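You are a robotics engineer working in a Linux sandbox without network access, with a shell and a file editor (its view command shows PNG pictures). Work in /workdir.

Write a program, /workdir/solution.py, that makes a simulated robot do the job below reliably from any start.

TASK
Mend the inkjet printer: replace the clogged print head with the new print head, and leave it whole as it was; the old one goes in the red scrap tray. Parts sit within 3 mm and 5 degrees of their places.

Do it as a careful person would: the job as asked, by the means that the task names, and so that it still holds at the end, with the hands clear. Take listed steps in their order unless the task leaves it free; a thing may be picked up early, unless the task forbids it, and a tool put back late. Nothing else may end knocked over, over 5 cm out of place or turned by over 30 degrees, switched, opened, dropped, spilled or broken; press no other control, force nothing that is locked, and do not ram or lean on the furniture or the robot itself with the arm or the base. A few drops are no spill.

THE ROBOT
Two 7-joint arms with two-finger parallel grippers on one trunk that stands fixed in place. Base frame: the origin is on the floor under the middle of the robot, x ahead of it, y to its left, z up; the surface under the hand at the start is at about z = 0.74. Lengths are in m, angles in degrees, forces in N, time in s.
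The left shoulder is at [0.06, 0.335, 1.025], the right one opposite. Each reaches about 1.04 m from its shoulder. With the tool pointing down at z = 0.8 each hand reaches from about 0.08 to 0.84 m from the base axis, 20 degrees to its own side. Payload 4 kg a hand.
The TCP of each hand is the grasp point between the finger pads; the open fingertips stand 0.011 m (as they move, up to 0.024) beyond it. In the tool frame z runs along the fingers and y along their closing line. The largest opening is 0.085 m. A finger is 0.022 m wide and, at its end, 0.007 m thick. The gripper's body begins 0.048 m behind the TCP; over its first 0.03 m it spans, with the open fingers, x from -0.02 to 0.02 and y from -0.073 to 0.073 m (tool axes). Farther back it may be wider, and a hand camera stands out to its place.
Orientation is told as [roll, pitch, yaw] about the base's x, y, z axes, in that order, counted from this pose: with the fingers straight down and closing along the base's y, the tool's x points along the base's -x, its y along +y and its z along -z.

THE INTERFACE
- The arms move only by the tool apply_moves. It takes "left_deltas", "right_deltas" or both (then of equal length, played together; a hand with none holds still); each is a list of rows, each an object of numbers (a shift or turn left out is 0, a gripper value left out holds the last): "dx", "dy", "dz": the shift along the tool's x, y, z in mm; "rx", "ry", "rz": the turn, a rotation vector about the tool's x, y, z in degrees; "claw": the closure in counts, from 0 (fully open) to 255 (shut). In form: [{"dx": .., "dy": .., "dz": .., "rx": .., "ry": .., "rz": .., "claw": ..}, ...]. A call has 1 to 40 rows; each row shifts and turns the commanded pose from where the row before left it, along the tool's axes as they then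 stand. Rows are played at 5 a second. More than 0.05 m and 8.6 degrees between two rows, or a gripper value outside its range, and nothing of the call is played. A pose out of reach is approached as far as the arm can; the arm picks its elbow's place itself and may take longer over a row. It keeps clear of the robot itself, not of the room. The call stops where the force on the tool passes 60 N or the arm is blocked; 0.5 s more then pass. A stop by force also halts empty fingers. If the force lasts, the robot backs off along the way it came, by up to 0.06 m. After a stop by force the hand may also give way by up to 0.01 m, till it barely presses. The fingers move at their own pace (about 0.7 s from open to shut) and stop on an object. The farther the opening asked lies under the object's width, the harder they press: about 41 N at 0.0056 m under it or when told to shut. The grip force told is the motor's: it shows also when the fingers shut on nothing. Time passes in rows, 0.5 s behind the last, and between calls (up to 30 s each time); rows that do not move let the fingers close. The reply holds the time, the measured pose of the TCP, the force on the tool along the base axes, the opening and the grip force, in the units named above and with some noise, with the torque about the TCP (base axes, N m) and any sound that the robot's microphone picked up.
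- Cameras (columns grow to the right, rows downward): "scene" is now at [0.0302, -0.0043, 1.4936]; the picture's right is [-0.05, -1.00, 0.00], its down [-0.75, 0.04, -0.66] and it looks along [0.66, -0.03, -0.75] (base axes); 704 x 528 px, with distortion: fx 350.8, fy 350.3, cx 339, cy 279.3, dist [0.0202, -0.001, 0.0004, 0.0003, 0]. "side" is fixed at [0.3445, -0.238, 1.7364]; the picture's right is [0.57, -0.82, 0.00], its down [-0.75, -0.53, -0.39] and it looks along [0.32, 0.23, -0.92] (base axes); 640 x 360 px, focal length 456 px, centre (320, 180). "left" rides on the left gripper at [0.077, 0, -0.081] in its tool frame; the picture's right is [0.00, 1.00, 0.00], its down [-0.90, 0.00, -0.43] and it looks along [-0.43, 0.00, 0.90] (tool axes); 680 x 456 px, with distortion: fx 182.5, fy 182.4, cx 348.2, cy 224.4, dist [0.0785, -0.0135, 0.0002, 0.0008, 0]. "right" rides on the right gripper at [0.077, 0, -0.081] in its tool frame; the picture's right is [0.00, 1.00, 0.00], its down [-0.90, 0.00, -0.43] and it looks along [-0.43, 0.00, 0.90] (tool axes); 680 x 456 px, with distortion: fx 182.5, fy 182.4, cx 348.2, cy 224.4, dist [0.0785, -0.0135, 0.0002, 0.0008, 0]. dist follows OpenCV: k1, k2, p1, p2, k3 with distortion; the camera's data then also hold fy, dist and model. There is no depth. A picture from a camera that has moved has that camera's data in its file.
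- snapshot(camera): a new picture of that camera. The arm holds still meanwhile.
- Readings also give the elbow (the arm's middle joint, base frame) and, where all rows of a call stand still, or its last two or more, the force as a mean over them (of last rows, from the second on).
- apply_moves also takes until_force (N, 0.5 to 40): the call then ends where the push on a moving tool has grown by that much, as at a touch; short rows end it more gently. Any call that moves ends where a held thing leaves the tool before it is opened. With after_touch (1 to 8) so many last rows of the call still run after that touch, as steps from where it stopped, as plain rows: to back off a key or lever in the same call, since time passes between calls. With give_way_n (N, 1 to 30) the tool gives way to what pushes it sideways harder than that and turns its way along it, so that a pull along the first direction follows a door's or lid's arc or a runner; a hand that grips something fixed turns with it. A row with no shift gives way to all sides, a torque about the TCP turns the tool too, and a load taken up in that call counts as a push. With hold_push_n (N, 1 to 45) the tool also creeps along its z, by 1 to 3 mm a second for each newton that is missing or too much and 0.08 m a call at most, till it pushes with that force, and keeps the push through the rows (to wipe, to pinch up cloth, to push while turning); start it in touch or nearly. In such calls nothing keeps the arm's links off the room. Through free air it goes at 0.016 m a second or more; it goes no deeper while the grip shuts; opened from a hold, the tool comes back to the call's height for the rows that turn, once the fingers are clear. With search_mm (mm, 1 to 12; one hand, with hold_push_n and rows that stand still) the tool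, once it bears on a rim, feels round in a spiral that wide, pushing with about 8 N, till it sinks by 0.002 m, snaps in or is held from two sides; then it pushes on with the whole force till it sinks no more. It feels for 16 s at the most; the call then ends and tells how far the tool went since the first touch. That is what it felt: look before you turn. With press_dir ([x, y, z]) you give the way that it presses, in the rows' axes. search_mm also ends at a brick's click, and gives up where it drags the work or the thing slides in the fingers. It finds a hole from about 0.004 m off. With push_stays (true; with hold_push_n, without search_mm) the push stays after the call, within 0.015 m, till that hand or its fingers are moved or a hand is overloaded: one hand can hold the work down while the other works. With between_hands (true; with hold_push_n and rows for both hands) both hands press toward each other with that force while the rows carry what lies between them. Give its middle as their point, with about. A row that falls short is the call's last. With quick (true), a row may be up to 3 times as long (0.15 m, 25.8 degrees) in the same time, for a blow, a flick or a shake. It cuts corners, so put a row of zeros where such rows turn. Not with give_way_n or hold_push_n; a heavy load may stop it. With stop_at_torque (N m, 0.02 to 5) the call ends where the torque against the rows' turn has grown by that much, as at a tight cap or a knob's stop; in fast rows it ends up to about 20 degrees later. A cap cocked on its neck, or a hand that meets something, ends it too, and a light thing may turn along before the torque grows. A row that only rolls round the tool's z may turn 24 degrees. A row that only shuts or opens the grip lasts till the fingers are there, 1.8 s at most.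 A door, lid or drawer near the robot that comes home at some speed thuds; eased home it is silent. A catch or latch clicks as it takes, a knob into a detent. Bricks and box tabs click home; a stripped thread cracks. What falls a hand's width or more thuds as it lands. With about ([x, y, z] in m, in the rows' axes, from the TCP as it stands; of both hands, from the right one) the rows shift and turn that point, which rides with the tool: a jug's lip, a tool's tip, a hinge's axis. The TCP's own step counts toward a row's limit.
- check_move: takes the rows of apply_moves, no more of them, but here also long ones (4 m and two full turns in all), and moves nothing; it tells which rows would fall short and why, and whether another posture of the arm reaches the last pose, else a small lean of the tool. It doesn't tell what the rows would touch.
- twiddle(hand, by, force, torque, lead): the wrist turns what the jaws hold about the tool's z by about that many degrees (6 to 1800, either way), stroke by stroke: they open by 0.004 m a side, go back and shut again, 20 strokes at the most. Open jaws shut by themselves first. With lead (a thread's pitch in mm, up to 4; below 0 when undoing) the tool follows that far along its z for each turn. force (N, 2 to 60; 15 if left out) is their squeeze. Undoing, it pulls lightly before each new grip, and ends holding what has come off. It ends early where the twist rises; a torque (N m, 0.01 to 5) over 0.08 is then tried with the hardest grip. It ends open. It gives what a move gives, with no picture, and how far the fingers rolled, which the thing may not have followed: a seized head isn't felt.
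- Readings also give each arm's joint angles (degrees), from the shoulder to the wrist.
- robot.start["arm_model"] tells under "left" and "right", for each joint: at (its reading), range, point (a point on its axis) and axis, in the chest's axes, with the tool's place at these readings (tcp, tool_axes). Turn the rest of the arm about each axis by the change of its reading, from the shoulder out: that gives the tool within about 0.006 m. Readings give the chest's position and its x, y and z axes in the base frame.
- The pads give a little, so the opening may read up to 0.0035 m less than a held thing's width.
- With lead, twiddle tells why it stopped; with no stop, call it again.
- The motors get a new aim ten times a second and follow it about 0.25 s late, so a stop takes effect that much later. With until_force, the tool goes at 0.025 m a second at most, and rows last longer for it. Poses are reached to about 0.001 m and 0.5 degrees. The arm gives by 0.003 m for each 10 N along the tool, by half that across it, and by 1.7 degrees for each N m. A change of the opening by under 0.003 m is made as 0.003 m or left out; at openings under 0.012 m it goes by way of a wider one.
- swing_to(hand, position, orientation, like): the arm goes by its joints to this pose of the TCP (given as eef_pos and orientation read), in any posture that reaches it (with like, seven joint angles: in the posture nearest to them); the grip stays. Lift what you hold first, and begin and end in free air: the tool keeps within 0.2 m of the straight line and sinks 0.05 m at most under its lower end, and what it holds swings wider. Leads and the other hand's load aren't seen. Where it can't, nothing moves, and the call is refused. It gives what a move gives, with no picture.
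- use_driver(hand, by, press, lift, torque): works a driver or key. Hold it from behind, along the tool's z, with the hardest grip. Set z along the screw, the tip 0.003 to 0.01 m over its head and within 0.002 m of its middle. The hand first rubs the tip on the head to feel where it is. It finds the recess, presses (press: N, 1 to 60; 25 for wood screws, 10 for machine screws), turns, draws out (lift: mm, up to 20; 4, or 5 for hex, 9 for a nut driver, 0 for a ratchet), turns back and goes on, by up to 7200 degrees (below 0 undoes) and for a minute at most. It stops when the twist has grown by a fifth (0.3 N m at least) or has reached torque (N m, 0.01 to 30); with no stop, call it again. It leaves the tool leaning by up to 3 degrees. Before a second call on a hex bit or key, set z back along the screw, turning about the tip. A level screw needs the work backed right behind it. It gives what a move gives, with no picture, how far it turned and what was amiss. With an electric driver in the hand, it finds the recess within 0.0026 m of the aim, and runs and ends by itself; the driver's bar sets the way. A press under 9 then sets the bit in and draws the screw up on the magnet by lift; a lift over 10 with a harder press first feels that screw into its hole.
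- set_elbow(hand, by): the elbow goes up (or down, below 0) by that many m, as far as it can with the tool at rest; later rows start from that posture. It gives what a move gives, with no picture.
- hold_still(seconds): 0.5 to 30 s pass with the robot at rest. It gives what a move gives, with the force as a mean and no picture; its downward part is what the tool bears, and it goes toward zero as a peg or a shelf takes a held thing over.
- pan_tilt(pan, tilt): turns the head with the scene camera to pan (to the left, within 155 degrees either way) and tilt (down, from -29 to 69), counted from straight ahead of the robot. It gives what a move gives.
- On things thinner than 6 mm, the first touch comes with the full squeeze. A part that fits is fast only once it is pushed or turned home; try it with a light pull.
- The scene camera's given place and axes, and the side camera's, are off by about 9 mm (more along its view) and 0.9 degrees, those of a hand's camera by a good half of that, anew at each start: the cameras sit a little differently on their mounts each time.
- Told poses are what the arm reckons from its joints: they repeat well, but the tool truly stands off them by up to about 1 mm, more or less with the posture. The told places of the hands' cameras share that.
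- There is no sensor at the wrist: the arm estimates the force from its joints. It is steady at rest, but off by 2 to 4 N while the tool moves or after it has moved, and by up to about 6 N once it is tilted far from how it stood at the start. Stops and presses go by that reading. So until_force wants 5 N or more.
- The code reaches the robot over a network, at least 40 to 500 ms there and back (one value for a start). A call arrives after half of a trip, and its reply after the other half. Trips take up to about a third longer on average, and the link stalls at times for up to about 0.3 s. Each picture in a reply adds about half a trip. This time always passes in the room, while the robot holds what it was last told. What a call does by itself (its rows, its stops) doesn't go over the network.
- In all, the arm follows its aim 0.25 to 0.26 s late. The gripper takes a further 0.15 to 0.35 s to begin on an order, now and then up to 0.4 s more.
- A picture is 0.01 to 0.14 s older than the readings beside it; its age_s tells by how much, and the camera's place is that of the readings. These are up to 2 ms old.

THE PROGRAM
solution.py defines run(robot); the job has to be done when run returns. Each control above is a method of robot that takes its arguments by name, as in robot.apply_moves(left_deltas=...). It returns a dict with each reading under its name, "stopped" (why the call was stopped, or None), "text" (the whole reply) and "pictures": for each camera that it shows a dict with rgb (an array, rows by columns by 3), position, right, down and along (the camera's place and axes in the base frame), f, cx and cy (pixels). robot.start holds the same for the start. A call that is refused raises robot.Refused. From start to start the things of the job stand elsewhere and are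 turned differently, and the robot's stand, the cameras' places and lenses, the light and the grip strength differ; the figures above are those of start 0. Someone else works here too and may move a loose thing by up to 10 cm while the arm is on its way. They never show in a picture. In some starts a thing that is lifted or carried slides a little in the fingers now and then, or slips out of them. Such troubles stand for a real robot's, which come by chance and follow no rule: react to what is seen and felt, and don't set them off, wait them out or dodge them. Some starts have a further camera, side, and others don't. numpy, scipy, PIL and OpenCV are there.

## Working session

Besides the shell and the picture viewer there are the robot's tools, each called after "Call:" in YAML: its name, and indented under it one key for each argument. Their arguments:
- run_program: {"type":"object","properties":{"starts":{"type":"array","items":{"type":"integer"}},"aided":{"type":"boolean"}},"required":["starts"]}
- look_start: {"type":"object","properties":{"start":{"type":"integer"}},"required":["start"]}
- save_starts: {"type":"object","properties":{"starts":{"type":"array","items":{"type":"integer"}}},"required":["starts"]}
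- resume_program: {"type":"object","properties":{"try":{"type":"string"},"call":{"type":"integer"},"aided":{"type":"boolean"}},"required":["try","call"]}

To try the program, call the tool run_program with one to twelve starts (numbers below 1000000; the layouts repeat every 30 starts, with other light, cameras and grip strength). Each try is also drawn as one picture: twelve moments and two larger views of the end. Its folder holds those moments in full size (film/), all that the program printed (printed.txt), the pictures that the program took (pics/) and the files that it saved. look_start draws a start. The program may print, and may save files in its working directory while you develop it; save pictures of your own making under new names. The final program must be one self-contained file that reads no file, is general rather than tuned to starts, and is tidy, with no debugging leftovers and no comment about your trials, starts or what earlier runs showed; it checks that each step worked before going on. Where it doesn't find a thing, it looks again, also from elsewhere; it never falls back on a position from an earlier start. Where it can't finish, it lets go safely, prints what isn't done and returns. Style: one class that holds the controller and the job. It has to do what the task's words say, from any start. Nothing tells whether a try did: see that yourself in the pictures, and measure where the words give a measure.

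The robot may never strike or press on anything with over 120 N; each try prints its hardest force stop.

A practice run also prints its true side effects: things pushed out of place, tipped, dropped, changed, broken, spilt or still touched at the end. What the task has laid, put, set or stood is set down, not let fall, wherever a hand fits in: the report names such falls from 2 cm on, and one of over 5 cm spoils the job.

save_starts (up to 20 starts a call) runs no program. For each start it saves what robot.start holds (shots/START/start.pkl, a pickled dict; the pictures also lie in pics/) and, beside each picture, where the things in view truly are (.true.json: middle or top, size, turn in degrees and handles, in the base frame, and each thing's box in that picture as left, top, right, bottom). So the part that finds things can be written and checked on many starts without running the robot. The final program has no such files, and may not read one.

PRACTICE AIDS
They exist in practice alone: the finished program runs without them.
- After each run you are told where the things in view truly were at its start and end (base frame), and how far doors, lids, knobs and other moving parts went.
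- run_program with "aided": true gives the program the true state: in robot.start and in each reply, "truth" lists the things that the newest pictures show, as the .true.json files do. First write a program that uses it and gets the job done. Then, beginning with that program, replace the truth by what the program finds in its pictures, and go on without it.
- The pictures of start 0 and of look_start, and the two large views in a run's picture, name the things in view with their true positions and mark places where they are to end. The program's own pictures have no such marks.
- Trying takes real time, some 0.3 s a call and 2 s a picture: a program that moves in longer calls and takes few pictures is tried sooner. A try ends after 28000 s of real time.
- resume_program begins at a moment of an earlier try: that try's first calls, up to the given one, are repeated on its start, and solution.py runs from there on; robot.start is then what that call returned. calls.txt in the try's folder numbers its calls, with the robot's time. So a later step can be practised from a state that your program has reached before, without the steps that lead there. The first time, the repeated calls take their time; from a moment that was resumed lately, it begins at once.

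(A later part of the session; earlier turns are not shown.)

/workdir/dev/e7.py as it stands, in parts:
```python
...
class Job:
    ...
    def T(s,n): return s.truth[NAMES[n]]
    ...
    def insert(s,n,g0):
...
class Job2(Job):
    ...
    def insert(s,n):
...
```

View /tmp/m1.png

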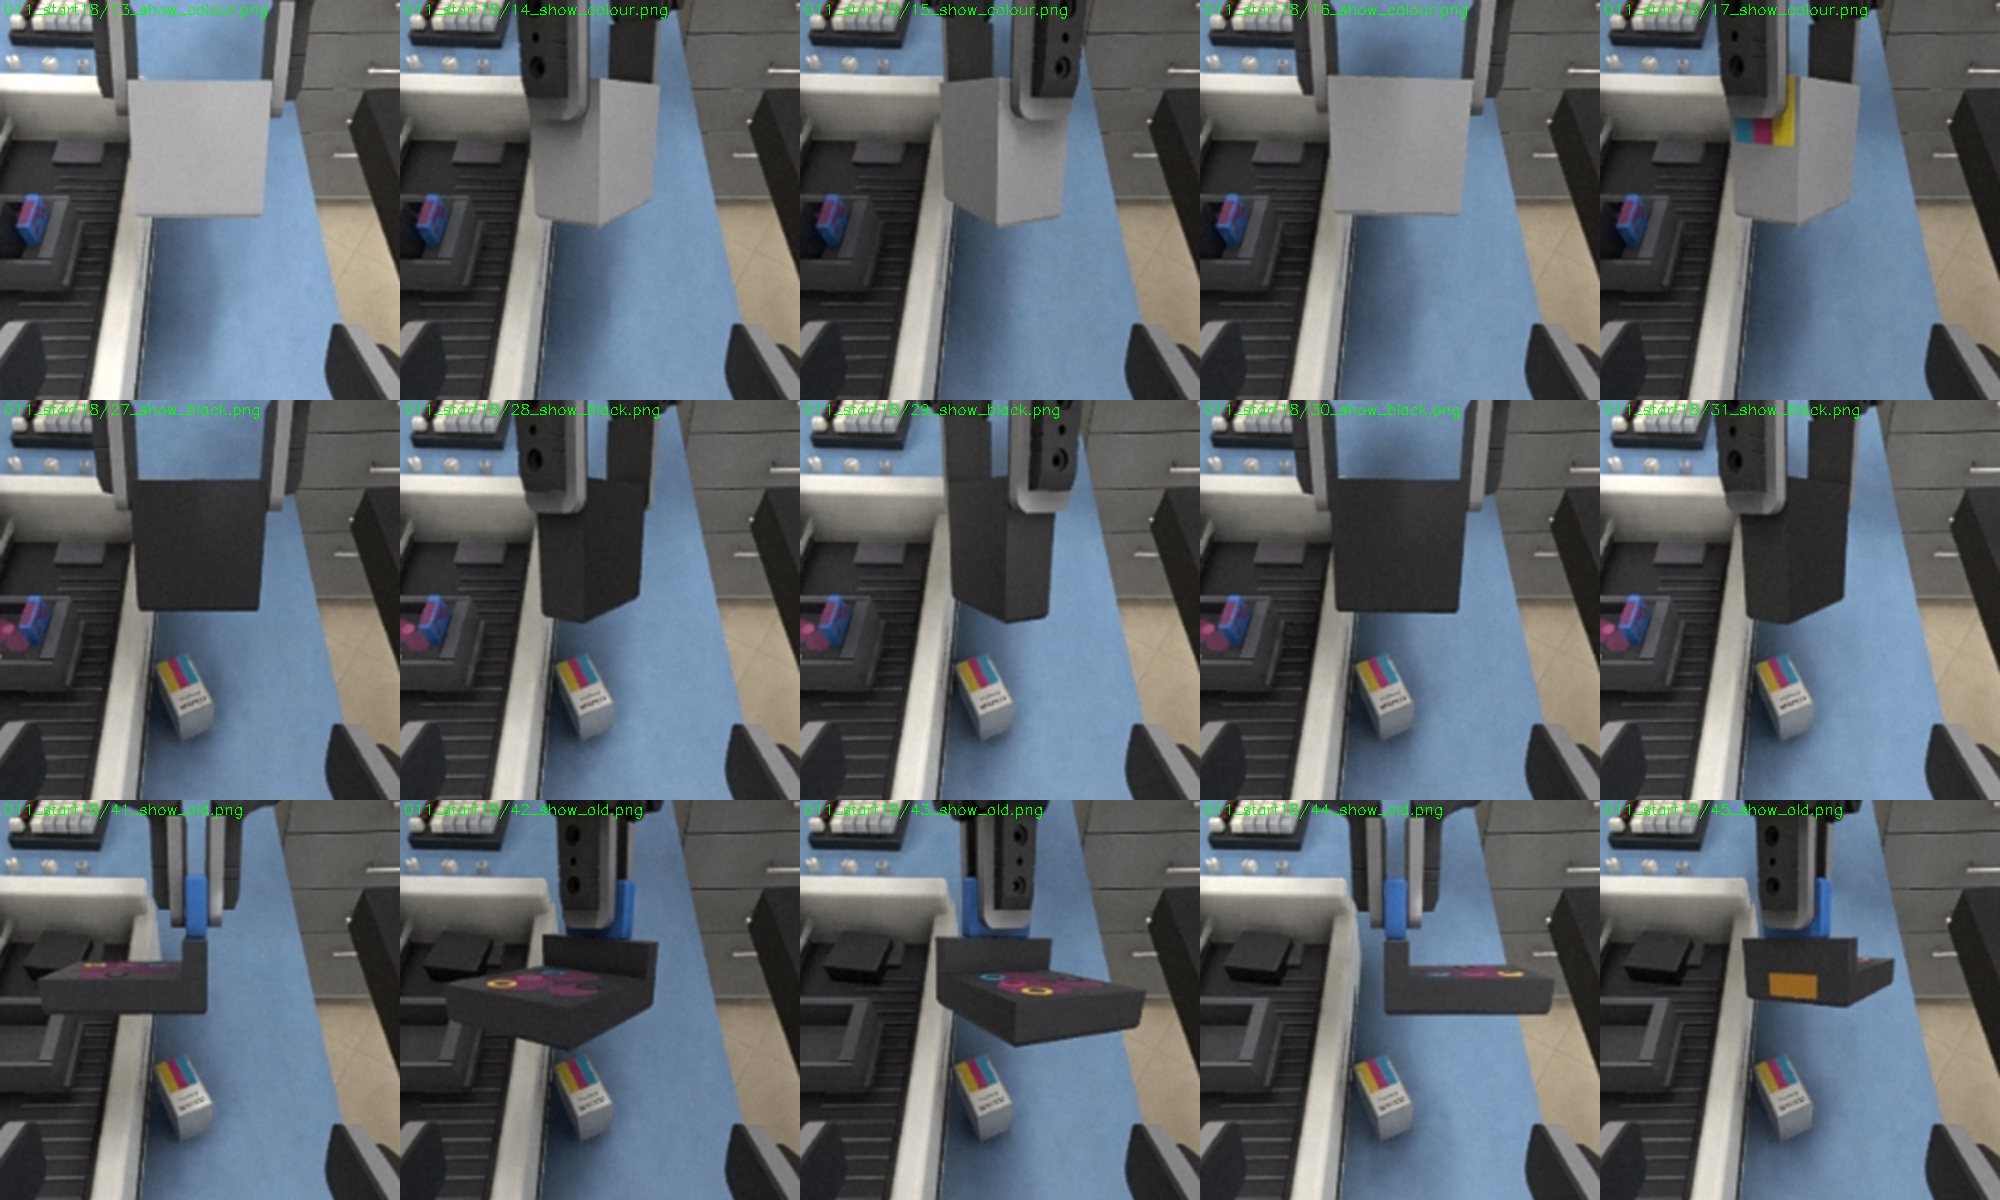

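View /tmp/m2.png

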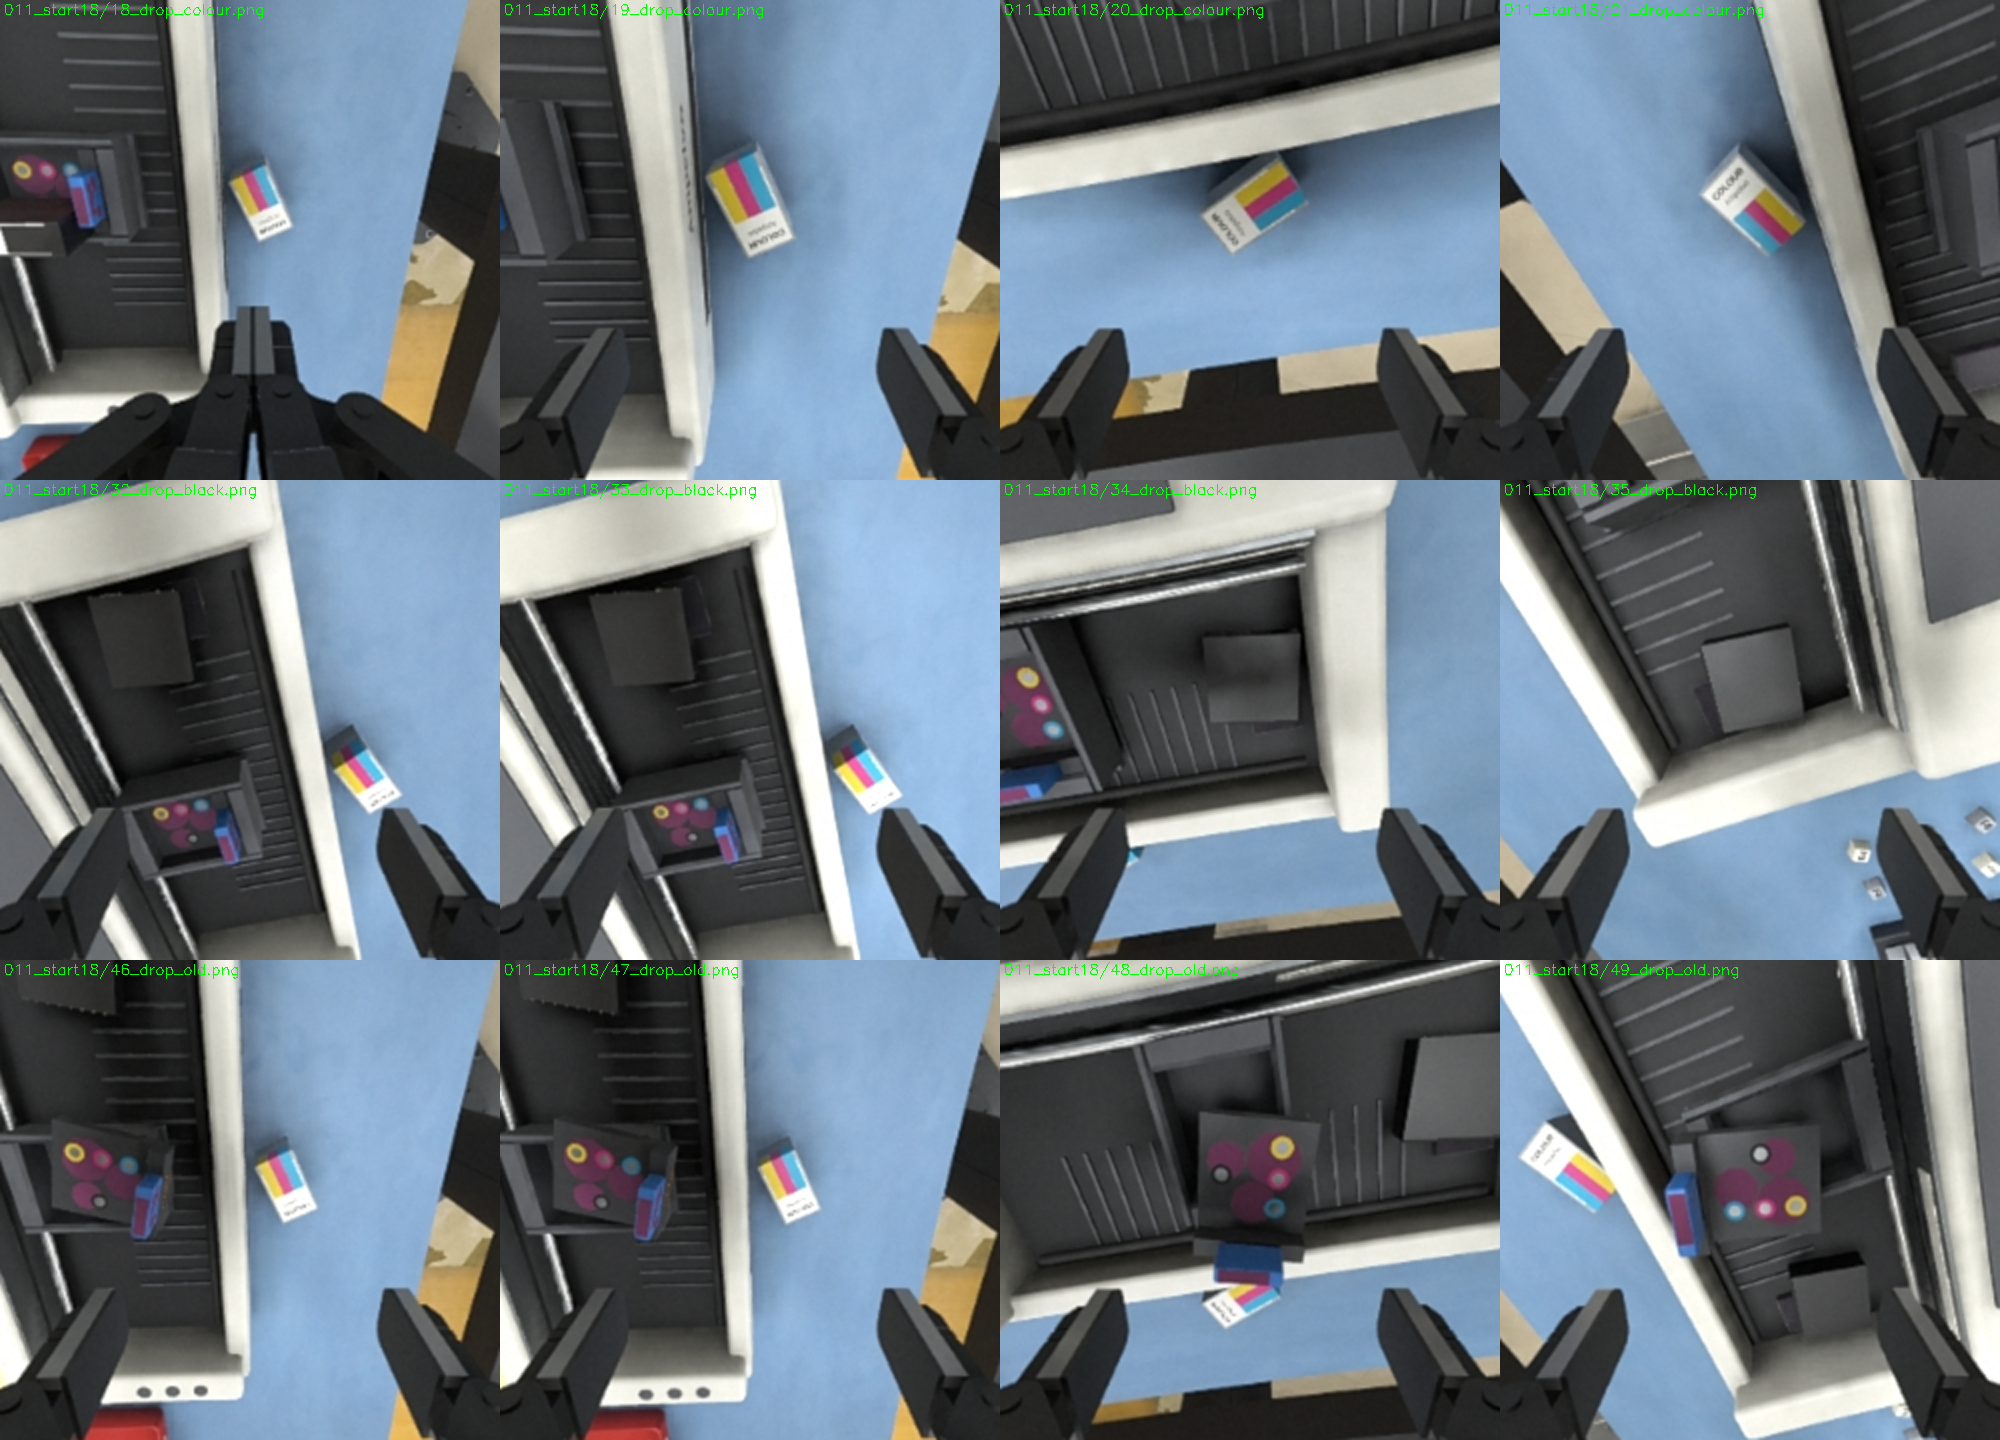

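```bash
mkdir -p /workdir/src; cd /workdir; cat > src/a_geom.py <<'E'
import itertools
from types import SimpleNamespace

import cv2
import numpy as np
from scipy.spatial.transform import Rotation

MM = 1e-3
UP = np.array([0.0, 0.0, 1.0])
TABLE_Z = 0.74
AIR = -1
TABLE, DARK, GREY, WHITE, BLUE, CYAN, MAGENTA, YELLOW, RED, STAIN, ORANGE = range(11)


# ---------------------------------------------------------------- poses (4 x 4 matrices)

def rigid(shift=(0, 0, 0), turn=(0, 0, 0)):
    """Pose or poses from a shift in metres and a rotation vector in degrees."""
    shift, turn = np.broadcast_arrays(np.asarray(shift, float), np.asarray(turn, float))
    pose = np.tile(np.eye(4), shift.shape[:-1] + (1, 1))
    matrices = Rotation.from_rotvec(np.radians(turn).reshape(-1, 3)).as_matrix()
    pose[..., :3, :3] = matrices.reshape(shift.shape[:-1] + (3, 3))
    pose[..., :3, 3] = shift
    return pose


def inverse(pose):
    return np.linalg.inv(pose)


def place(pose, points):
    """Points of a pose's frame in the frame that the pose is given in."""
    return points @ np.swapaxes(pose[..., :3, :3], -1, -2) + pose[..., None, :3, 3]


def shifted(pose, shift):
    return rigid(shift) @ pose


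def turn_of(pose):
    return Rotation.from_matrix(pose[..., :3, :3]).as_rotvec(degrees=True)


def yaw_of(pose):
    return np.degrees(np.arctan2(pose[1, 0] - pose[0, 1], pose[0, 0] + pose[1, 1]))


def gap(first, second):
    """Distance and angle between two poses."""
    step = inverse(first) @ second
    return np.linalg.norm(step[:3, 3]), np.linalg.norm(turn_of(step))


def unit(vectors):
    return vectors / np.maximum(np.linalg.norm(vectors, axis=-1, keepdims=True), 1e-9)


def grid(*axes):
    return np.stack(np.meshgrid(*axes, indexing="ij"), -1).reshape(-1, len(axes))


def spread(low, high, pitch):
    """Middles of equal cells, each about one pitch long."""
    count = max(1, round((high - low) / pitch))
    return low + (np.arange(count) + 0.5) * (high - low) / count


# ---------------------------------------------------------------- shapes (painted boxes)

def blocks(rows, marks=(), dots=()):
    """A shape from rows (x0, x1, y0, y1, z0, z1, paint) and dots (x, y, z, radius, paint), in mm.

    Marks are flat rows that lie on a face; dots lie on a face that looks up."""
    def corners(table):
        return np.sort(np.reshape([row[:6] for row in table], (-1, 3, 2)), -1).swapaxes(1, 2) * MM
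    return SimpleNamespace(
        boxes=corners(rows), paints=[row[6] for row in rows],
        marks=corners(marks), mark_paints=[row[6] for row in marks],
        dots=[(np.array(dot[:3]) * MM, dot[3] * MM, dot[4]) for dot in dots])


def within(box, points, margin=0.0):
    return ((points >= box[0] - margin) & (points <= box[1] + margin)).all(-1)


def paint_at(shape, points):
    paint = np.full(points.shape[:-1], AIR)
    for box, colour in zip(shape.boxes, shape.paints):
        paint[within(box, points)] = colour
    solid = paint != AIR
    for box, colour in zip(shape.marks, shape.mark_paints):
        paint[solid & within(box, points, (box[0] == box[1]) * 0.4 * MM)] = colour
    for middle, radius, colour in shape.dots:
        near = np.linalg.norm(points - middle, axis=-1) < radius
        paint[solid & near & (abs(points[..., 2] - middle[2]) < 0.4 * MM)] = colour
    return paint


def add_skin(shape, pitch):
    """Gives the shape sample points on its outer faces, with normals and paints."""
    points, normals = [], []
    for box, axis, side in itertools.product(shape.boxes, range(3), range(2)):
        face = grid(*[[box[side, k]] if k == axis else spread(*box[:, k], pitch) for k in range(3)])
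        points.append(face)
        normals.append(np.tile(np.eye(3)[axis] * (2 * side - 1), (len(face), 1)))
    points, normals = np.vstack(points), np.vstack(normals)
    keep = np.flatnonzero(paint_at(shape, points + 0.2 * MM * normals) == AIR)
    keep = np.random.default_rng(0).permutation(keep)
    shape.skin, shape.normals = points[keep], normals[keep]
    shape.skin_paints = paint_at(shape, shape.skin - 0.2 * MM * shape.normals)


def add_outline(shape, pitch):
    """Gives the shape sample points on its edges and paint borders, with the faces that meet there."""
    rows = []
    for box, axis in itertools.product([*shape.boxes, *shape.marks], range(3)):
        if box[0, axis] < box[1, axis]:
            line = grid(*[spread(*box[:, k], pitch) if k == axis else np.unique(box[:, k]) for k in range(3)])
            rows += [(point, np.eye(3)[axis - 1], np.eye(3)[axis - 2]) for point in line]
    for middle, radius, _ in shape.dots:
        for angle in spread(0, 2 * np.pi, min(pitch / radius, 0.7)):
            outward = np.array([np.cos(angle), np.sin(angle), 0])
            rows.append((middle + radius * outward, outward, UP))
    points, first, second = map(np.array, zip(*rows))
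    around = np.stack([first + second, second - first, -first - second, first - second], 1)
    paint = paint_at(shape, points[:, None] + 0.2 * MM * around)
    solid = paint != AIR
    flat = (solid.sum(1) == 2) & (np.where(solid, paint, 99).min(1) != paint.max(1))
    corner = solid.sum(1) == 1
    outward = -(around * solid[..., None]).sum(1)
    faces = np.stack([unit(axis * (outward * axis).sum(1, keepdims=True)) for axis in (first, second)], 1)
    keep = np.flatnonzero(flat | corner)
    keep = keep[np.unique(points[keep].round(5), axis=0, return_index=True)[1]]
    keep = np.random.default_rng(0).permutation(keep)
    shape.outline, shape.faces = points[keep], faces[keep]
    shape.tangents = np.cross(first, second)[keep]


def model(rows, marks=(), dots=(), pitch=2.5):
    shape = blocks(rows, marks, dots)
    add_skin(shape, 2 * pitch * MM)
    add_outline(shape, pitch * MM)
    shape.bounds = np.array([shape.boxes[:, 0].min(0), shape.boxes[:, 1].max(0)])
    return shape


def cast(things, origin, rays):
    """Follows rays to the first of the (shape, pose) pairs or the table: their lengths and paints."""
    reach = (TABLE_Z - origin[2]) / np.minimum(rays[:, 2], -1e-6)
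    paint = np.full(len(rays), TABLE)
    for shape, pose in things:
        start, ways = (origin - pose[:3, 3]) @ pose[:3, :3], rays @ pose[:3, :3] + 1e-12
        before, slopes = reach.copy(), 1 / ways.T
        for box in shape.boxes:
            low, high = (box[0] - start)[:, None] * slopes, (box[1] - start)[:, None] * slopes
            enter, leave = np.minimum(low, high).max(0), np.maximum(low, high).min(0)
            reach = np.where((enter > 0) & (enter < leave) & (enter < reach), enter, reach)
        hit = reach < before
        found = paint_at(shape, start + ways[hit] * (reach[hit, None] + 0.02 * MM))
        paint[hit] = np.where(found == AIR, shape.paints[0], found)
    return reach, paint
E
cat > src/b_models.py <<'E'


# ---------------------------------------------------------------- the things
# Each part's frame lies in the middle of its bounds, turned as it sits in the printer:
# x to the back, y to the left. The printer's frame lies on the table under the head's seat.

def head_model(stains=(), smears=()):
    return model(
        [(-32, 32, -26.5, 26.5, -25, -11, DARK), (-32, -22.4, -26.5, 26.5, -11, 5, DARK),
         (-32, -24, -15, 15, 5, 25, BLUE)],
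        marks=[(-32, -32, -11, 11, -23, -13, ORANGE), *smears],
        dots=[*stains, (-10, -11, -11, 4.6, CYAN), (5, -11, -11, 4.6, MAGENTA), (20, -11, -11, 4.6, YELLOW),
              *[(x, y, -11, 2.4, GREY) for x, y in ((-10, -11), (5, -11), (20, -11), (5, 16))]])


def cartridge_model(half, body, stripes):
    marks = [(-19, 25.5, 1.5 - half, half - 1.5, 26, 26, WHITE)]
    for low, high, paint in stripes:
        marks += [(-26.5, 4.2, low, high, 26, 26, paint), (-26.5, -26.5, low, high, 1, 26, paint)]
    return model([(-26.5, 26.5, -half, half, -26, 26, body)], marks)


SHAPES = {
    "printer": model(
        [(-101, 149, -190, 190, 0, 48, WHITE), (-101, -81, -160, 160, 48, 84, WHITE),
         (-101, 50, 160, 190, 48, 108, WHITE), (-101, 50, -190, -160, 48, 108, WHITE),
         (50, 149, -190, 190, 48, 125, WHITE), (-44, 44, -32, 32, 48, 70, DARK),
         (-44, 44, 27, 32, 70, 100, DARK), (-44, 44, -32, -27, 70, 100, DARK),
         (-44, -33, -27, 27, 70, 100, DARK), (33, 44, -27, 27, 70, 100, DARK)],
        marks=[(-81, 50, -160, 160, 48, 48, DARK)], pitch=4),
    "tray": model(
        [(-65, 65, -65, 65, 0, 4, RED), (-65, 65, 62, 65, 4, 30, RED), (-65, 65, -65, -62, 4, 30, RED),
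         (62, 65, -62, 62, 4, 30, RED), (-65, -62, -62, 62, 4, 30, RED)], pitch=5),
    "colour cartridge": cartridge_model(15.5, GREY, [(-12.6, -4.2, YELLOW), (-4.2, 4.2, MAGENTA), (4.2, 12.6, CYAN)]),
    "black cartridge": cartridge_model(10.5, DARK, [(-7.4, 7.4, DARK)]),
    "new head": head_model(),
    "old head": head_model(),
}
SEATS = {"colour cartridge": rigid((5 * MM, -11 * MM, 110 * MM)), "black cartridge": rigid((5 * MM, 16 * MM, 110 * MM)),
         "new head": rigid((0, 0, 95 * MM)), "old head": rigid((0, 0, 95 * MM))}


def tip_length(width):
    """How far the fingertips stand beyond the grasp point."""
    return np.interp(width, (0, 0.03, 0.053, 0.07, 0.085), (0.024, 0.023, 0.0205, 0.0165, 0.011))


def gripper_shape(width):
    """Fingers, knuckles, body, wrist and camera in the tool's frame."""
    pad, tip = width / 2 / MM, tip_length(width) / MM
    rows = [(-38, 38, -45, 45, -125, -60), (-47, 47, -47, 47, -350, -125)]
    for side in (-1, 1):
        rows += [(-11, 11, side * pad, side * (pad + 7), tip - 8, tip),
                 (-11, 11, side * pad, side * (pad + 14), tip - 38, tip - 8),
                 (-20, 20, side * max(pad - 12, 0), side * (pad + 32), -60, tip - 38)]
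    return blocks([row + (DARK,) for row in rows])
E
cat > dev/h.py <<'E'
import sys,glob,pickle,json,os,time
import numpy as np, cv2
def src(*names):
    return ''.join(open(f).read() for f in sorted(glob.glob('/workdir/src/*.py')) if not names or os.path.basename(f)[0] in names)
NAMES={'colour cartridge':'colour ink cartridge','black cartridge':'black ink cartridge','old head':'clogged print head','new head':'new print head','tray':'red scrap tray','printer':'inkjet printer'}
def load(f): return pickle.load(open(f if f.endswith('.pkl') else f+'.pkl','rb'))
E
cat > /tmp/t.py <<'E'
import sys; sys.path.insert(0,'dev')
from h import *
t=time.time(); exec(src('a','b')); print(time.time()-t)
for k,s in SHAPES.items(): print(k,len(s.skin),len(s.outline))
p=load('runs/010_start4/02_cal'); print({k:v for k,v in p.items() if k not in('rgb','rep','truth')})
from scipy.spatial.transform import Rotation as Rot
for d in ('010_start4','010_start8','011_start18'):
  for f in sorted(glob.glob(f'runs/{d}/*cal.pkl'))+sorted(glob.glob(f'runs/{d}/*above*.pkl'))[:5]:
    p=load(f); h=p['hand']; R=Rot.from_euler('xyz',p['rep'][h+'_orientation'],degrees=True).as_matrix()@np.diag([-1,1,-1]); t=np.array(p['rep'][h+'_eef_pos'])
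    C=np.array([p['right'],p['down'],p['along']]).T
    print(f[5:],h,(R.T@(p['position']-t)*1000).round(1),Rot.from_matrix(R.T@C).as_euler('xyz',degrees=True).round(2))
E
python3 /tmp/t.py
```

```text
0.3393120765686035
printer 6466 1210
tray 752 332
colour cartridge 472 380
black cartridge 388 275
new head 570 429
old head 570 429
{'position': array([ 0.6154, -0.2385,  1.0815]), 'right': array([-1.    , -0.0034, -0.0011]), 'down': array([-0.0036,  0.9016,  0.4326]), 'along': array([-4.000e-04,  4.326e-01, -9.016e-01]), 'f': 182.5, 'cx': 348.2, 'cy': 224.4, 'fy': 182.4, 'dist': array([ 0.0785, -0.0135,  0.0002,  0.0008,  0.    ]), 'model': 'radial', 'age_s': 0.033, 'hand': 'right'}
010_start4/02_cal.pkl right [ 78.9   0.5 -81.9] [-2.553e+01 -7.000e-02  9.000e+01]
010_start4/03_cal.pkl right [ 77.7   0.8 -81.9] [-25.51  -0.1   89.98]
010_start4/04_cal.pkl right [ 77.4   0.1 -81.9] [-2.543e+01  4.000e-02  8.996e+01]
010_start4/05_cal.pkl right [ 78.4   0.6 -81.7] [-2.552e+01 -8.000e-02  8.993e+01]
010_start4/08_above_colour.pkl right [ 78.3  -0.  -81.7] [-2.558e+01 -7.000e-02  8.998e+01]
010_start4/12_above_black.pkl right [ 78.6   0.3 -81.7] [-2.557e+01 -6.000e-02  8.995e+01]
010_start4/16_above_old.pkl right [ 78.4   0.2 -81.6] [-2.553e+01 -5.000e-02  9.001e+01]
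010_start4/21_above_old.pkl left [ 77.   -0.2 -81.7] [-2.540e+01  2.000e-02  8.997e+01]
010_start4/26_above_new.pkl left [ 77.    0.3 -81.9] [-2.549e+01  1.000e-02  8.998e+01]
010_start8/02_cal.pkl right [ 72.3  -0.  -73.9] [-25.48  -0.    89.94]
010_start8/03_cal.pkl right [ 72.8  -0.6 -74.2] [-2.553e+01 -1.000e-02  9.003e+01]
010_start8/04_cal.pkl right [ 73.5  -0.4 -73.7] [-2.548e+01 -6.000e-02  9.003e+01]
010_start8/05_cal.pkl right [ 72.4  -0.8 -74. ] [-2.550e+01  5.000e-02  8.996e+01]
010_start8/08_above_colour.pkl right [ 72.   -0.4 -73.9] [-2.55e+01  7.00e-02  9.00e+01]
010_start8/12_above_black.pkl right [ 72.   -0.3 -73.8] [-2.554e+01  5.000e-02  9.003e+01]
010_start8/16_above_old.pkl right [ 71.6  -0.  -73.9] [-2.545e+01  6.000e-02  9.002e+01]
010_start8/21_above_old.pkl left [ 76.7   0.  -81.8] [-2.548e+01 -9.000e-02  9.004e+01]
010_start8/23_above_old.pkl left [ 76.7  -0.3 -82.1] [-2.550e+01 -1.000e-02  8.996e+01]
011_start18/05_cal.pkl right [ 76.3   0.1 -82.6] [-2.544e+01 -5.000e-02  8.999e+01]
011_start18/06_cal.pkl right [ 77.1  -0.7 -82.5] [-2.541e+01  2.000e-02  8.997e+01]
011_start18/07_cal.pkl right [ 77.5   0.1 -82.8] [-2.551e+01  3.000e-02  8.991e+01]
011_start18/08_cal.pkl right [ 76.3  -0.9 -81.9] [-2.541e+01  6.000e-02  8.994e+01]
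011_start18/11_above_colour.pkl right [ 76.3  -0.3 -82.5] [-2.545e+01 -6.000e-02  8.993e+01]
011_start18/25_above_black.pkl right [ 75.9  -0.2 -82.3] [-2.547e+01 -2.000e-02  8.997e+01]
011_start18/39_above_old.pkl right [ 76.2  -0.4 -82.6] [-2.543e+01 -3.000e-02  8.991e+01]
```

```bash
cd /workdir; ls; ls dev src runs; cat src/a_geom.py src/b_models.py; cat dev/h.py
```

```text
dev
pics
runs
shots
solution.py
src
start0
dev:
base.py
e1.py
e2.py
e3.py
e4.py
e5.py
e6.py
e7.py
h.py
lib4.py
mont.py
ortho.py
post.py
torq.py
tr.py
tri.py

runs:
003_start0
004_start0
005_start0
006_start0
007_start0
007_start1
008_start0
009_start1
009_start2
010_start3
010_start4
010_start5
010_start6
010_start7
010_start8
011_start18

src:
a_geom.py
b_models.py
import itertools
from types import SimpleNamespace

import cv2
import numpy as np
from scipy.spatial.transform import Rotation

MM = 1e-3
UP = np.array([0.0, 0.0, 1.0])
TABLE_Z = 0.74
AIR = -1
TABLE, DARK, GREY, WHITE, BLUE, CYAN, MAGENTA, YELLOW, RED, STAIN, ORANGE = range(11)


# ---------------------------------------------------------------- poses (4 x 4 matrices)

def rigid(shift=(0, 0, 0), turn=(0, 0, 0)):
    """Pose or poses from a shift in metres and a rotation vector in degrees."""
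    shift, turn = np.broadcast_arrays(np.asarray(shift, float), np.asarray(turn, float))
    pose = np.tile(np.eye(4), shift.shape[:-1] + (1, 1))
    matrices = Rotation.from_rotvec(np.radians(turn).reshape(-1, 3)).as_matrix()
    pose[..., :3, :3] = matrices.reshape(shift.shape[:-1] + (3, 3))
    pose[..., :3, 3] = shift
    return pose


def inverse(pose):
    return np.linalg.inv(pose)


def place(pose, points):
    """Points of a pose's frame in the frame that the pose is given in."""
    return points @ np.swapaxes(pose[..., :3, :3], -1, -2) + pose[..., None, :3, 3]


def shifted(pose, shift):
    return rigid(shift) @ pose


def turn_of(pose):
    return Rotation.from_matrix(pose[..., :3, :3]).as_rotvec(degrees=True)


def yaw_of(pose):
    return np.degrees(np.arctan2(pose[1, 0] - pose[0, 1], pose[0, 0] + pose[1, 1]))


def gap(first, second):
    """Distance and angle between two poses."""
    step = inverse(first) @ second
    return np.linalg.norm(step[:3, 3]), np.linalg.norm(turn_of(step))


def unit(vectors):
    return vectors / np.maximum(np.linalg.norm(vectors, axis=-1, keepdims=True), 1e-9)


def grid(*axes):
    return np.stack(np.meshgrid(*axes, indexing="ij"), -1).reshape(-1, len(axes))


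def spread(low, high, pitch):
    """Middles of equal cells, each about one pitch long."""
    count = max(1, round((high - low) / pitch))
    return low + (np.arange(count) + 0.5) * (high - low) / count


# ---------------------------------------------------------------- shapes (painted boxes)

def blocks(rows, marks=(), dots=()):
    """A shape from rows (x0, x1, y0, y1, z0, z1, paint) and dots (x, y, z, radius, paint), in mm.

    Marks are flat rows that lie on a face; dots lie on a face that looks up."""
    def corners(table):
        return np.sort(np.reshape([row[:6] for row in table], (-1, 3, 2)), -1).swapaxes(1, 2) * MM
    return SimpleNamespace(
        boxes=corners(rows), paints=[row[6] for row in rows],
        marks=corners(marks), mark_paints=[row[6] for row in marks],
        dots=[(np.array(dot[:3]) * MM, dot[3] * MM, dot[4]) for dot in dots])


def within(box, points, margin=0.0):
    return ((points >= box[0] - margin) & (points <= box[1] + margin)).all(-1)


def paint_at(shape, points):
    paint = np.full(points.shape[:-1], AIR)
    for box, colour in zip(shape.boxes, shape.paints):
        paint[within(box, points)] = colour
    solid = paint != AIR
    for box, colour in zip(shape.marks, shape.mark_paints):
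        paint[solid & within(box, points, (box[0] == box[1]) * 0.4 * MM)] = colour
    for middle, radius, colour in shape.dots:
        near = np.linalg.norm(points - middle, axis=-1) < radius
        paint[solid & near & (abs(points[..., 2] - middle[2]) < 0.4 * MM)] = colour
    return paint


def add_skin(shape, pitch):
    """Gives the shape sample points on its outer faces, with normals and paints."""
    points, normals = [], []
    for box, axis, side in itertools.product(shape.boxes, range(3), range(2)):
        face = grid(*[[box[side, k]] if k == axis else spread(*box[:, k], pitch) for k in range(3)])
        points.append(face)
        normals.append(np.tile(np.eye(3)[axis] * (2 * side - 1), (len(face), 1)))
    points, normals = np.vstack(points), np.vstack(normals)
    keep = np.flatnonzero(paint_at(shape, points + 0.2 * MM * normals) == AIR)
    keep = np.random.default_rng(0).permutation(keep)
    shape.skin, shape.normals = points[keep], normals[keep]
    shape.skin_paints = paint_at(shape, shape.skin - 0.2 * MM * shape.normals)


def add_outline(shape, pitch):
    """Gives the shape sample points on its edges and paint borders, with the faces that meet there."""
    rows = []
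    for box, axis in itertools.product([*shape.boxes, *shape.marks], range(3)):
        if box[0, axis] < box[1, axis]:
            line = grid(*[spread(*box[:, k], pitch) if k == axis else np.unique(box[:, k]) for k in range(3)])
            rows += [(point, np.eye(3)[axis - 1], np.eye(3)[axis - 2]) for point in line]
    for middle, radius, _ in shape.dots:
        for angle in spread(0, 2 * np.pi, min(pitch / radius, 0.7)):
            outward = np.array([np.cos(angle), np.sin(angle), 0])
            rows.append((middle + radius * outward, outward, UP))
    points, first, second = map(np.array, zip(*rows))
    around = np.stack([first + second, second - first, -first - second, first - second], 1)
    paint = paint_at(shape, points[:, None] + 0.2 * MM * around)
    solid = paint != AIR
    flat = (solid.sum(1) == 2) & (np.where(solid, paint, 99).min(1) != paint.max(1))
    corner = solid.sum(1) == 1
    outward = -(around * solid[..., None]).sum(1)
    faces = np.stack([unit(axis * (outward * axis).sum(1, keepdims=True)) for axis in (first, second)], 1)
    keep = np.flatnonzero(flat | corner)
    keep = keep[np.unique(points[keep].round(5), axis=0, return_index=True)[1]]
    keep = np.random.default_rng(0).permutation(keep)
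    shape.outline, shape.faces = points[keep], faces[keep]
    shape.tangents = np.cross(first, second)[keep]


def model(rows, marks=(), dots=(), pitch=2.5):
    shape = blocks(rows, marks, dots)
    add_skin(shape, 2 * pitch * MM)
    add_outline(shape, pitch * MM)
    shape.bounds = np.array([shape.boxes[:, 0].min(0), shape.boxes[:, 1].max(0)])
    return shape


def cast(things, origin, rays):
    """Follows rays to the first of the (shape, pose) pairs or the table: their lengths and paints."""
    reach = (TABLE_Z - origin[2]) / np.minimum(rays[:, 2], -1e-6)
    paint = np.full(len(rays), TABLE)
    for shape, pose in things:
        start, ways = (origin - pose[:3, 3]) @ pose[:3, :3], rays @ pose[:3, :3] + 1e-12
        before, slopes = reach.copy(), 1 / ways.T
        for box in shape.boxes:
            low, high = (box[0] - start)[:, None] * slopes, (box[1] - start)[:, None] * slopes
            enter, leave = np.minimum(low, high).max(0), np.maximum(low, high).min(0)
            reach = np.where((enter > 0) & (enter < leave) & (enter < reach), enter, reach)
        hit = reach < before
        found = paint_at(shape, start + ways[hit] * (reach[hit, None] + 0.02 * MM))
        paint[hit] = np.where(found == AIR, shape.paints[0], found)
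    return reach, paint


# ---------------------------------------------------------------- the things
# Each part's frame lies in the middle of its bounds, turned as it sits in the printer:
# x to the back, y to the left. The printer's frame lies on the table under the head's seat.

def head_model(stains=(), smears=()):
    return model(
        [(-32, 32, -26.5, 26.5, -25, -11, DARK), (-32, -22.4, -26.5, 26.5, -11, 5, DARK),
         (-32, -24, -15, 15, 5, 25, BLUE)],
        marks=[(-32, -32, -11, 11, -23, -13, ORANGE), *smears],
        dots=[*stains, (-10, -11, -11, 4.6, CYAN), (5, -11, -11, 4.6, MAGENTA), (20, -11, -11, 4.6, YELLOW),
              *[(x, y, -11, 2.4, GREY) for x, y in ((-10, -11), (5, -11), (20, -11), (5, 16))]])


def cartridge_model(half, body, stripes):
    marks = [(-19, 25.5, 1.5 - half, half - 1.5, 26, 26, WHITE)]
    for low, high, paint in stripes:
        marks += [(-26.5, 4.2, low, high, 26, 26, paint), (-26.5, -26.5, low, high, 1, 26, paint)]
    return model([(-26.5, 26.5, -half, half, -26, 26, body)], marks)


SHAPES = {
    "printer": model(
        [(-101, 149, -190, 190, 0, 48, WHITE), (-101, -81, -160, 160, 48, 84, WHITE),
         (-101, 50, 160, 190, 48, 108, WHITE), (-101, 50, -190, -160, 48, 108, WHITE),
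         (50, 149, -190, 190, 48, 125, WHITE), (-44, 44, -32, 32, 48, 70, DARK),
         (-44, 44, 27, 32, 70, 100, DARK), (-44, 44, -32, -27, 70, 100, DARK),
         (-44, -33, -27, 27, 70, 100, DARK), (33, 44, -27, 27, 70, 100, DARK)],
        marks=[(-81, 50, -160, 160, 48, 48, DARK)], pitch=4),
    "tray": model(
        [(-65, 65, -65, 65, 0, 4, RED), (-65, 65, 62, 65, 4, 30, RED), (-65, 65, -65, -62, 4, 30, RED),
         (62, 65, -62, 62, 4, 30, RED), (-65, -62, -62, 62, 4, 30, RED)], pitch=5),
    "colour cartridge": cartridge_model(15.5, GREY, [(-12.6, -4.2, YELLOW), (-4.2, 4.2, MAGENTA), (4.2, 12.6, CYAN)]),
    "black cartridge": cartridge_model(10.5, DARK, [(-7.4, 7.4, DARK)]),
    "new head": head_model(),
    "old head": head_model(),
}
SEATS = {"colour cartridge": rigid((5 * MM, -11 * MM, 110 * MM)), "black cartridge": rigid((5 * MM, 16 * MM, 110 * MM)),
         "new head": rigid((0, 0, 95 * MM)), "old head": rigid((0, 0, 95 * MM))}


def tip_length(width):
    """How far the fingertips stand beyond the grasp point."""
    return np.interp(width, (0, 0.03, 0.053, 0.07, 0.085), (0.024, 0.023, 0.0205, 0.0165, 0.011))


def gripper_shape(width):
    """Fingers, knuckles, body, wrist and camera in the tool's frame."""
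    pad, tip = width / 2 / MM, tip_length(width) / MM
    rows = [(-38, 38, -45, 45, -125, -60), (-47, 47, -47, 47, -350, -125)]
    for side in (-1, 1):
        rows += [(-11, 11, side * pad, side * (pad + 7), tip - 8, tip),
                 (-11, 11, side * pad, side * (pad + 14), tip - 38, tip - 8),
                 (-20, 20, side * max(pad - 12, 0), side * (pad + 32), -60, tip - 38)]
    return blocks([row + (DARK,) for row in rows])
import sys,glob,pickle,json,os,time
import numpy as np, cv2
def src(*names):
    return ''.join(open(f).read() for f in sorted(glob.glob('/workdir/src/*.py')) if not names or os.path.basename(f)[0] in names)
NAMES={'colour cartridge':'colour ink cartridge','black cartridge':'black ink cartridge','old head':'clogged print head','new head':'new print head','tray':'red scrap tray','printer':'inkjet printer'}
def load(f): return pickle.load(open(f if f.endswith('.pkl') else f+'.pkl','rb'))
```

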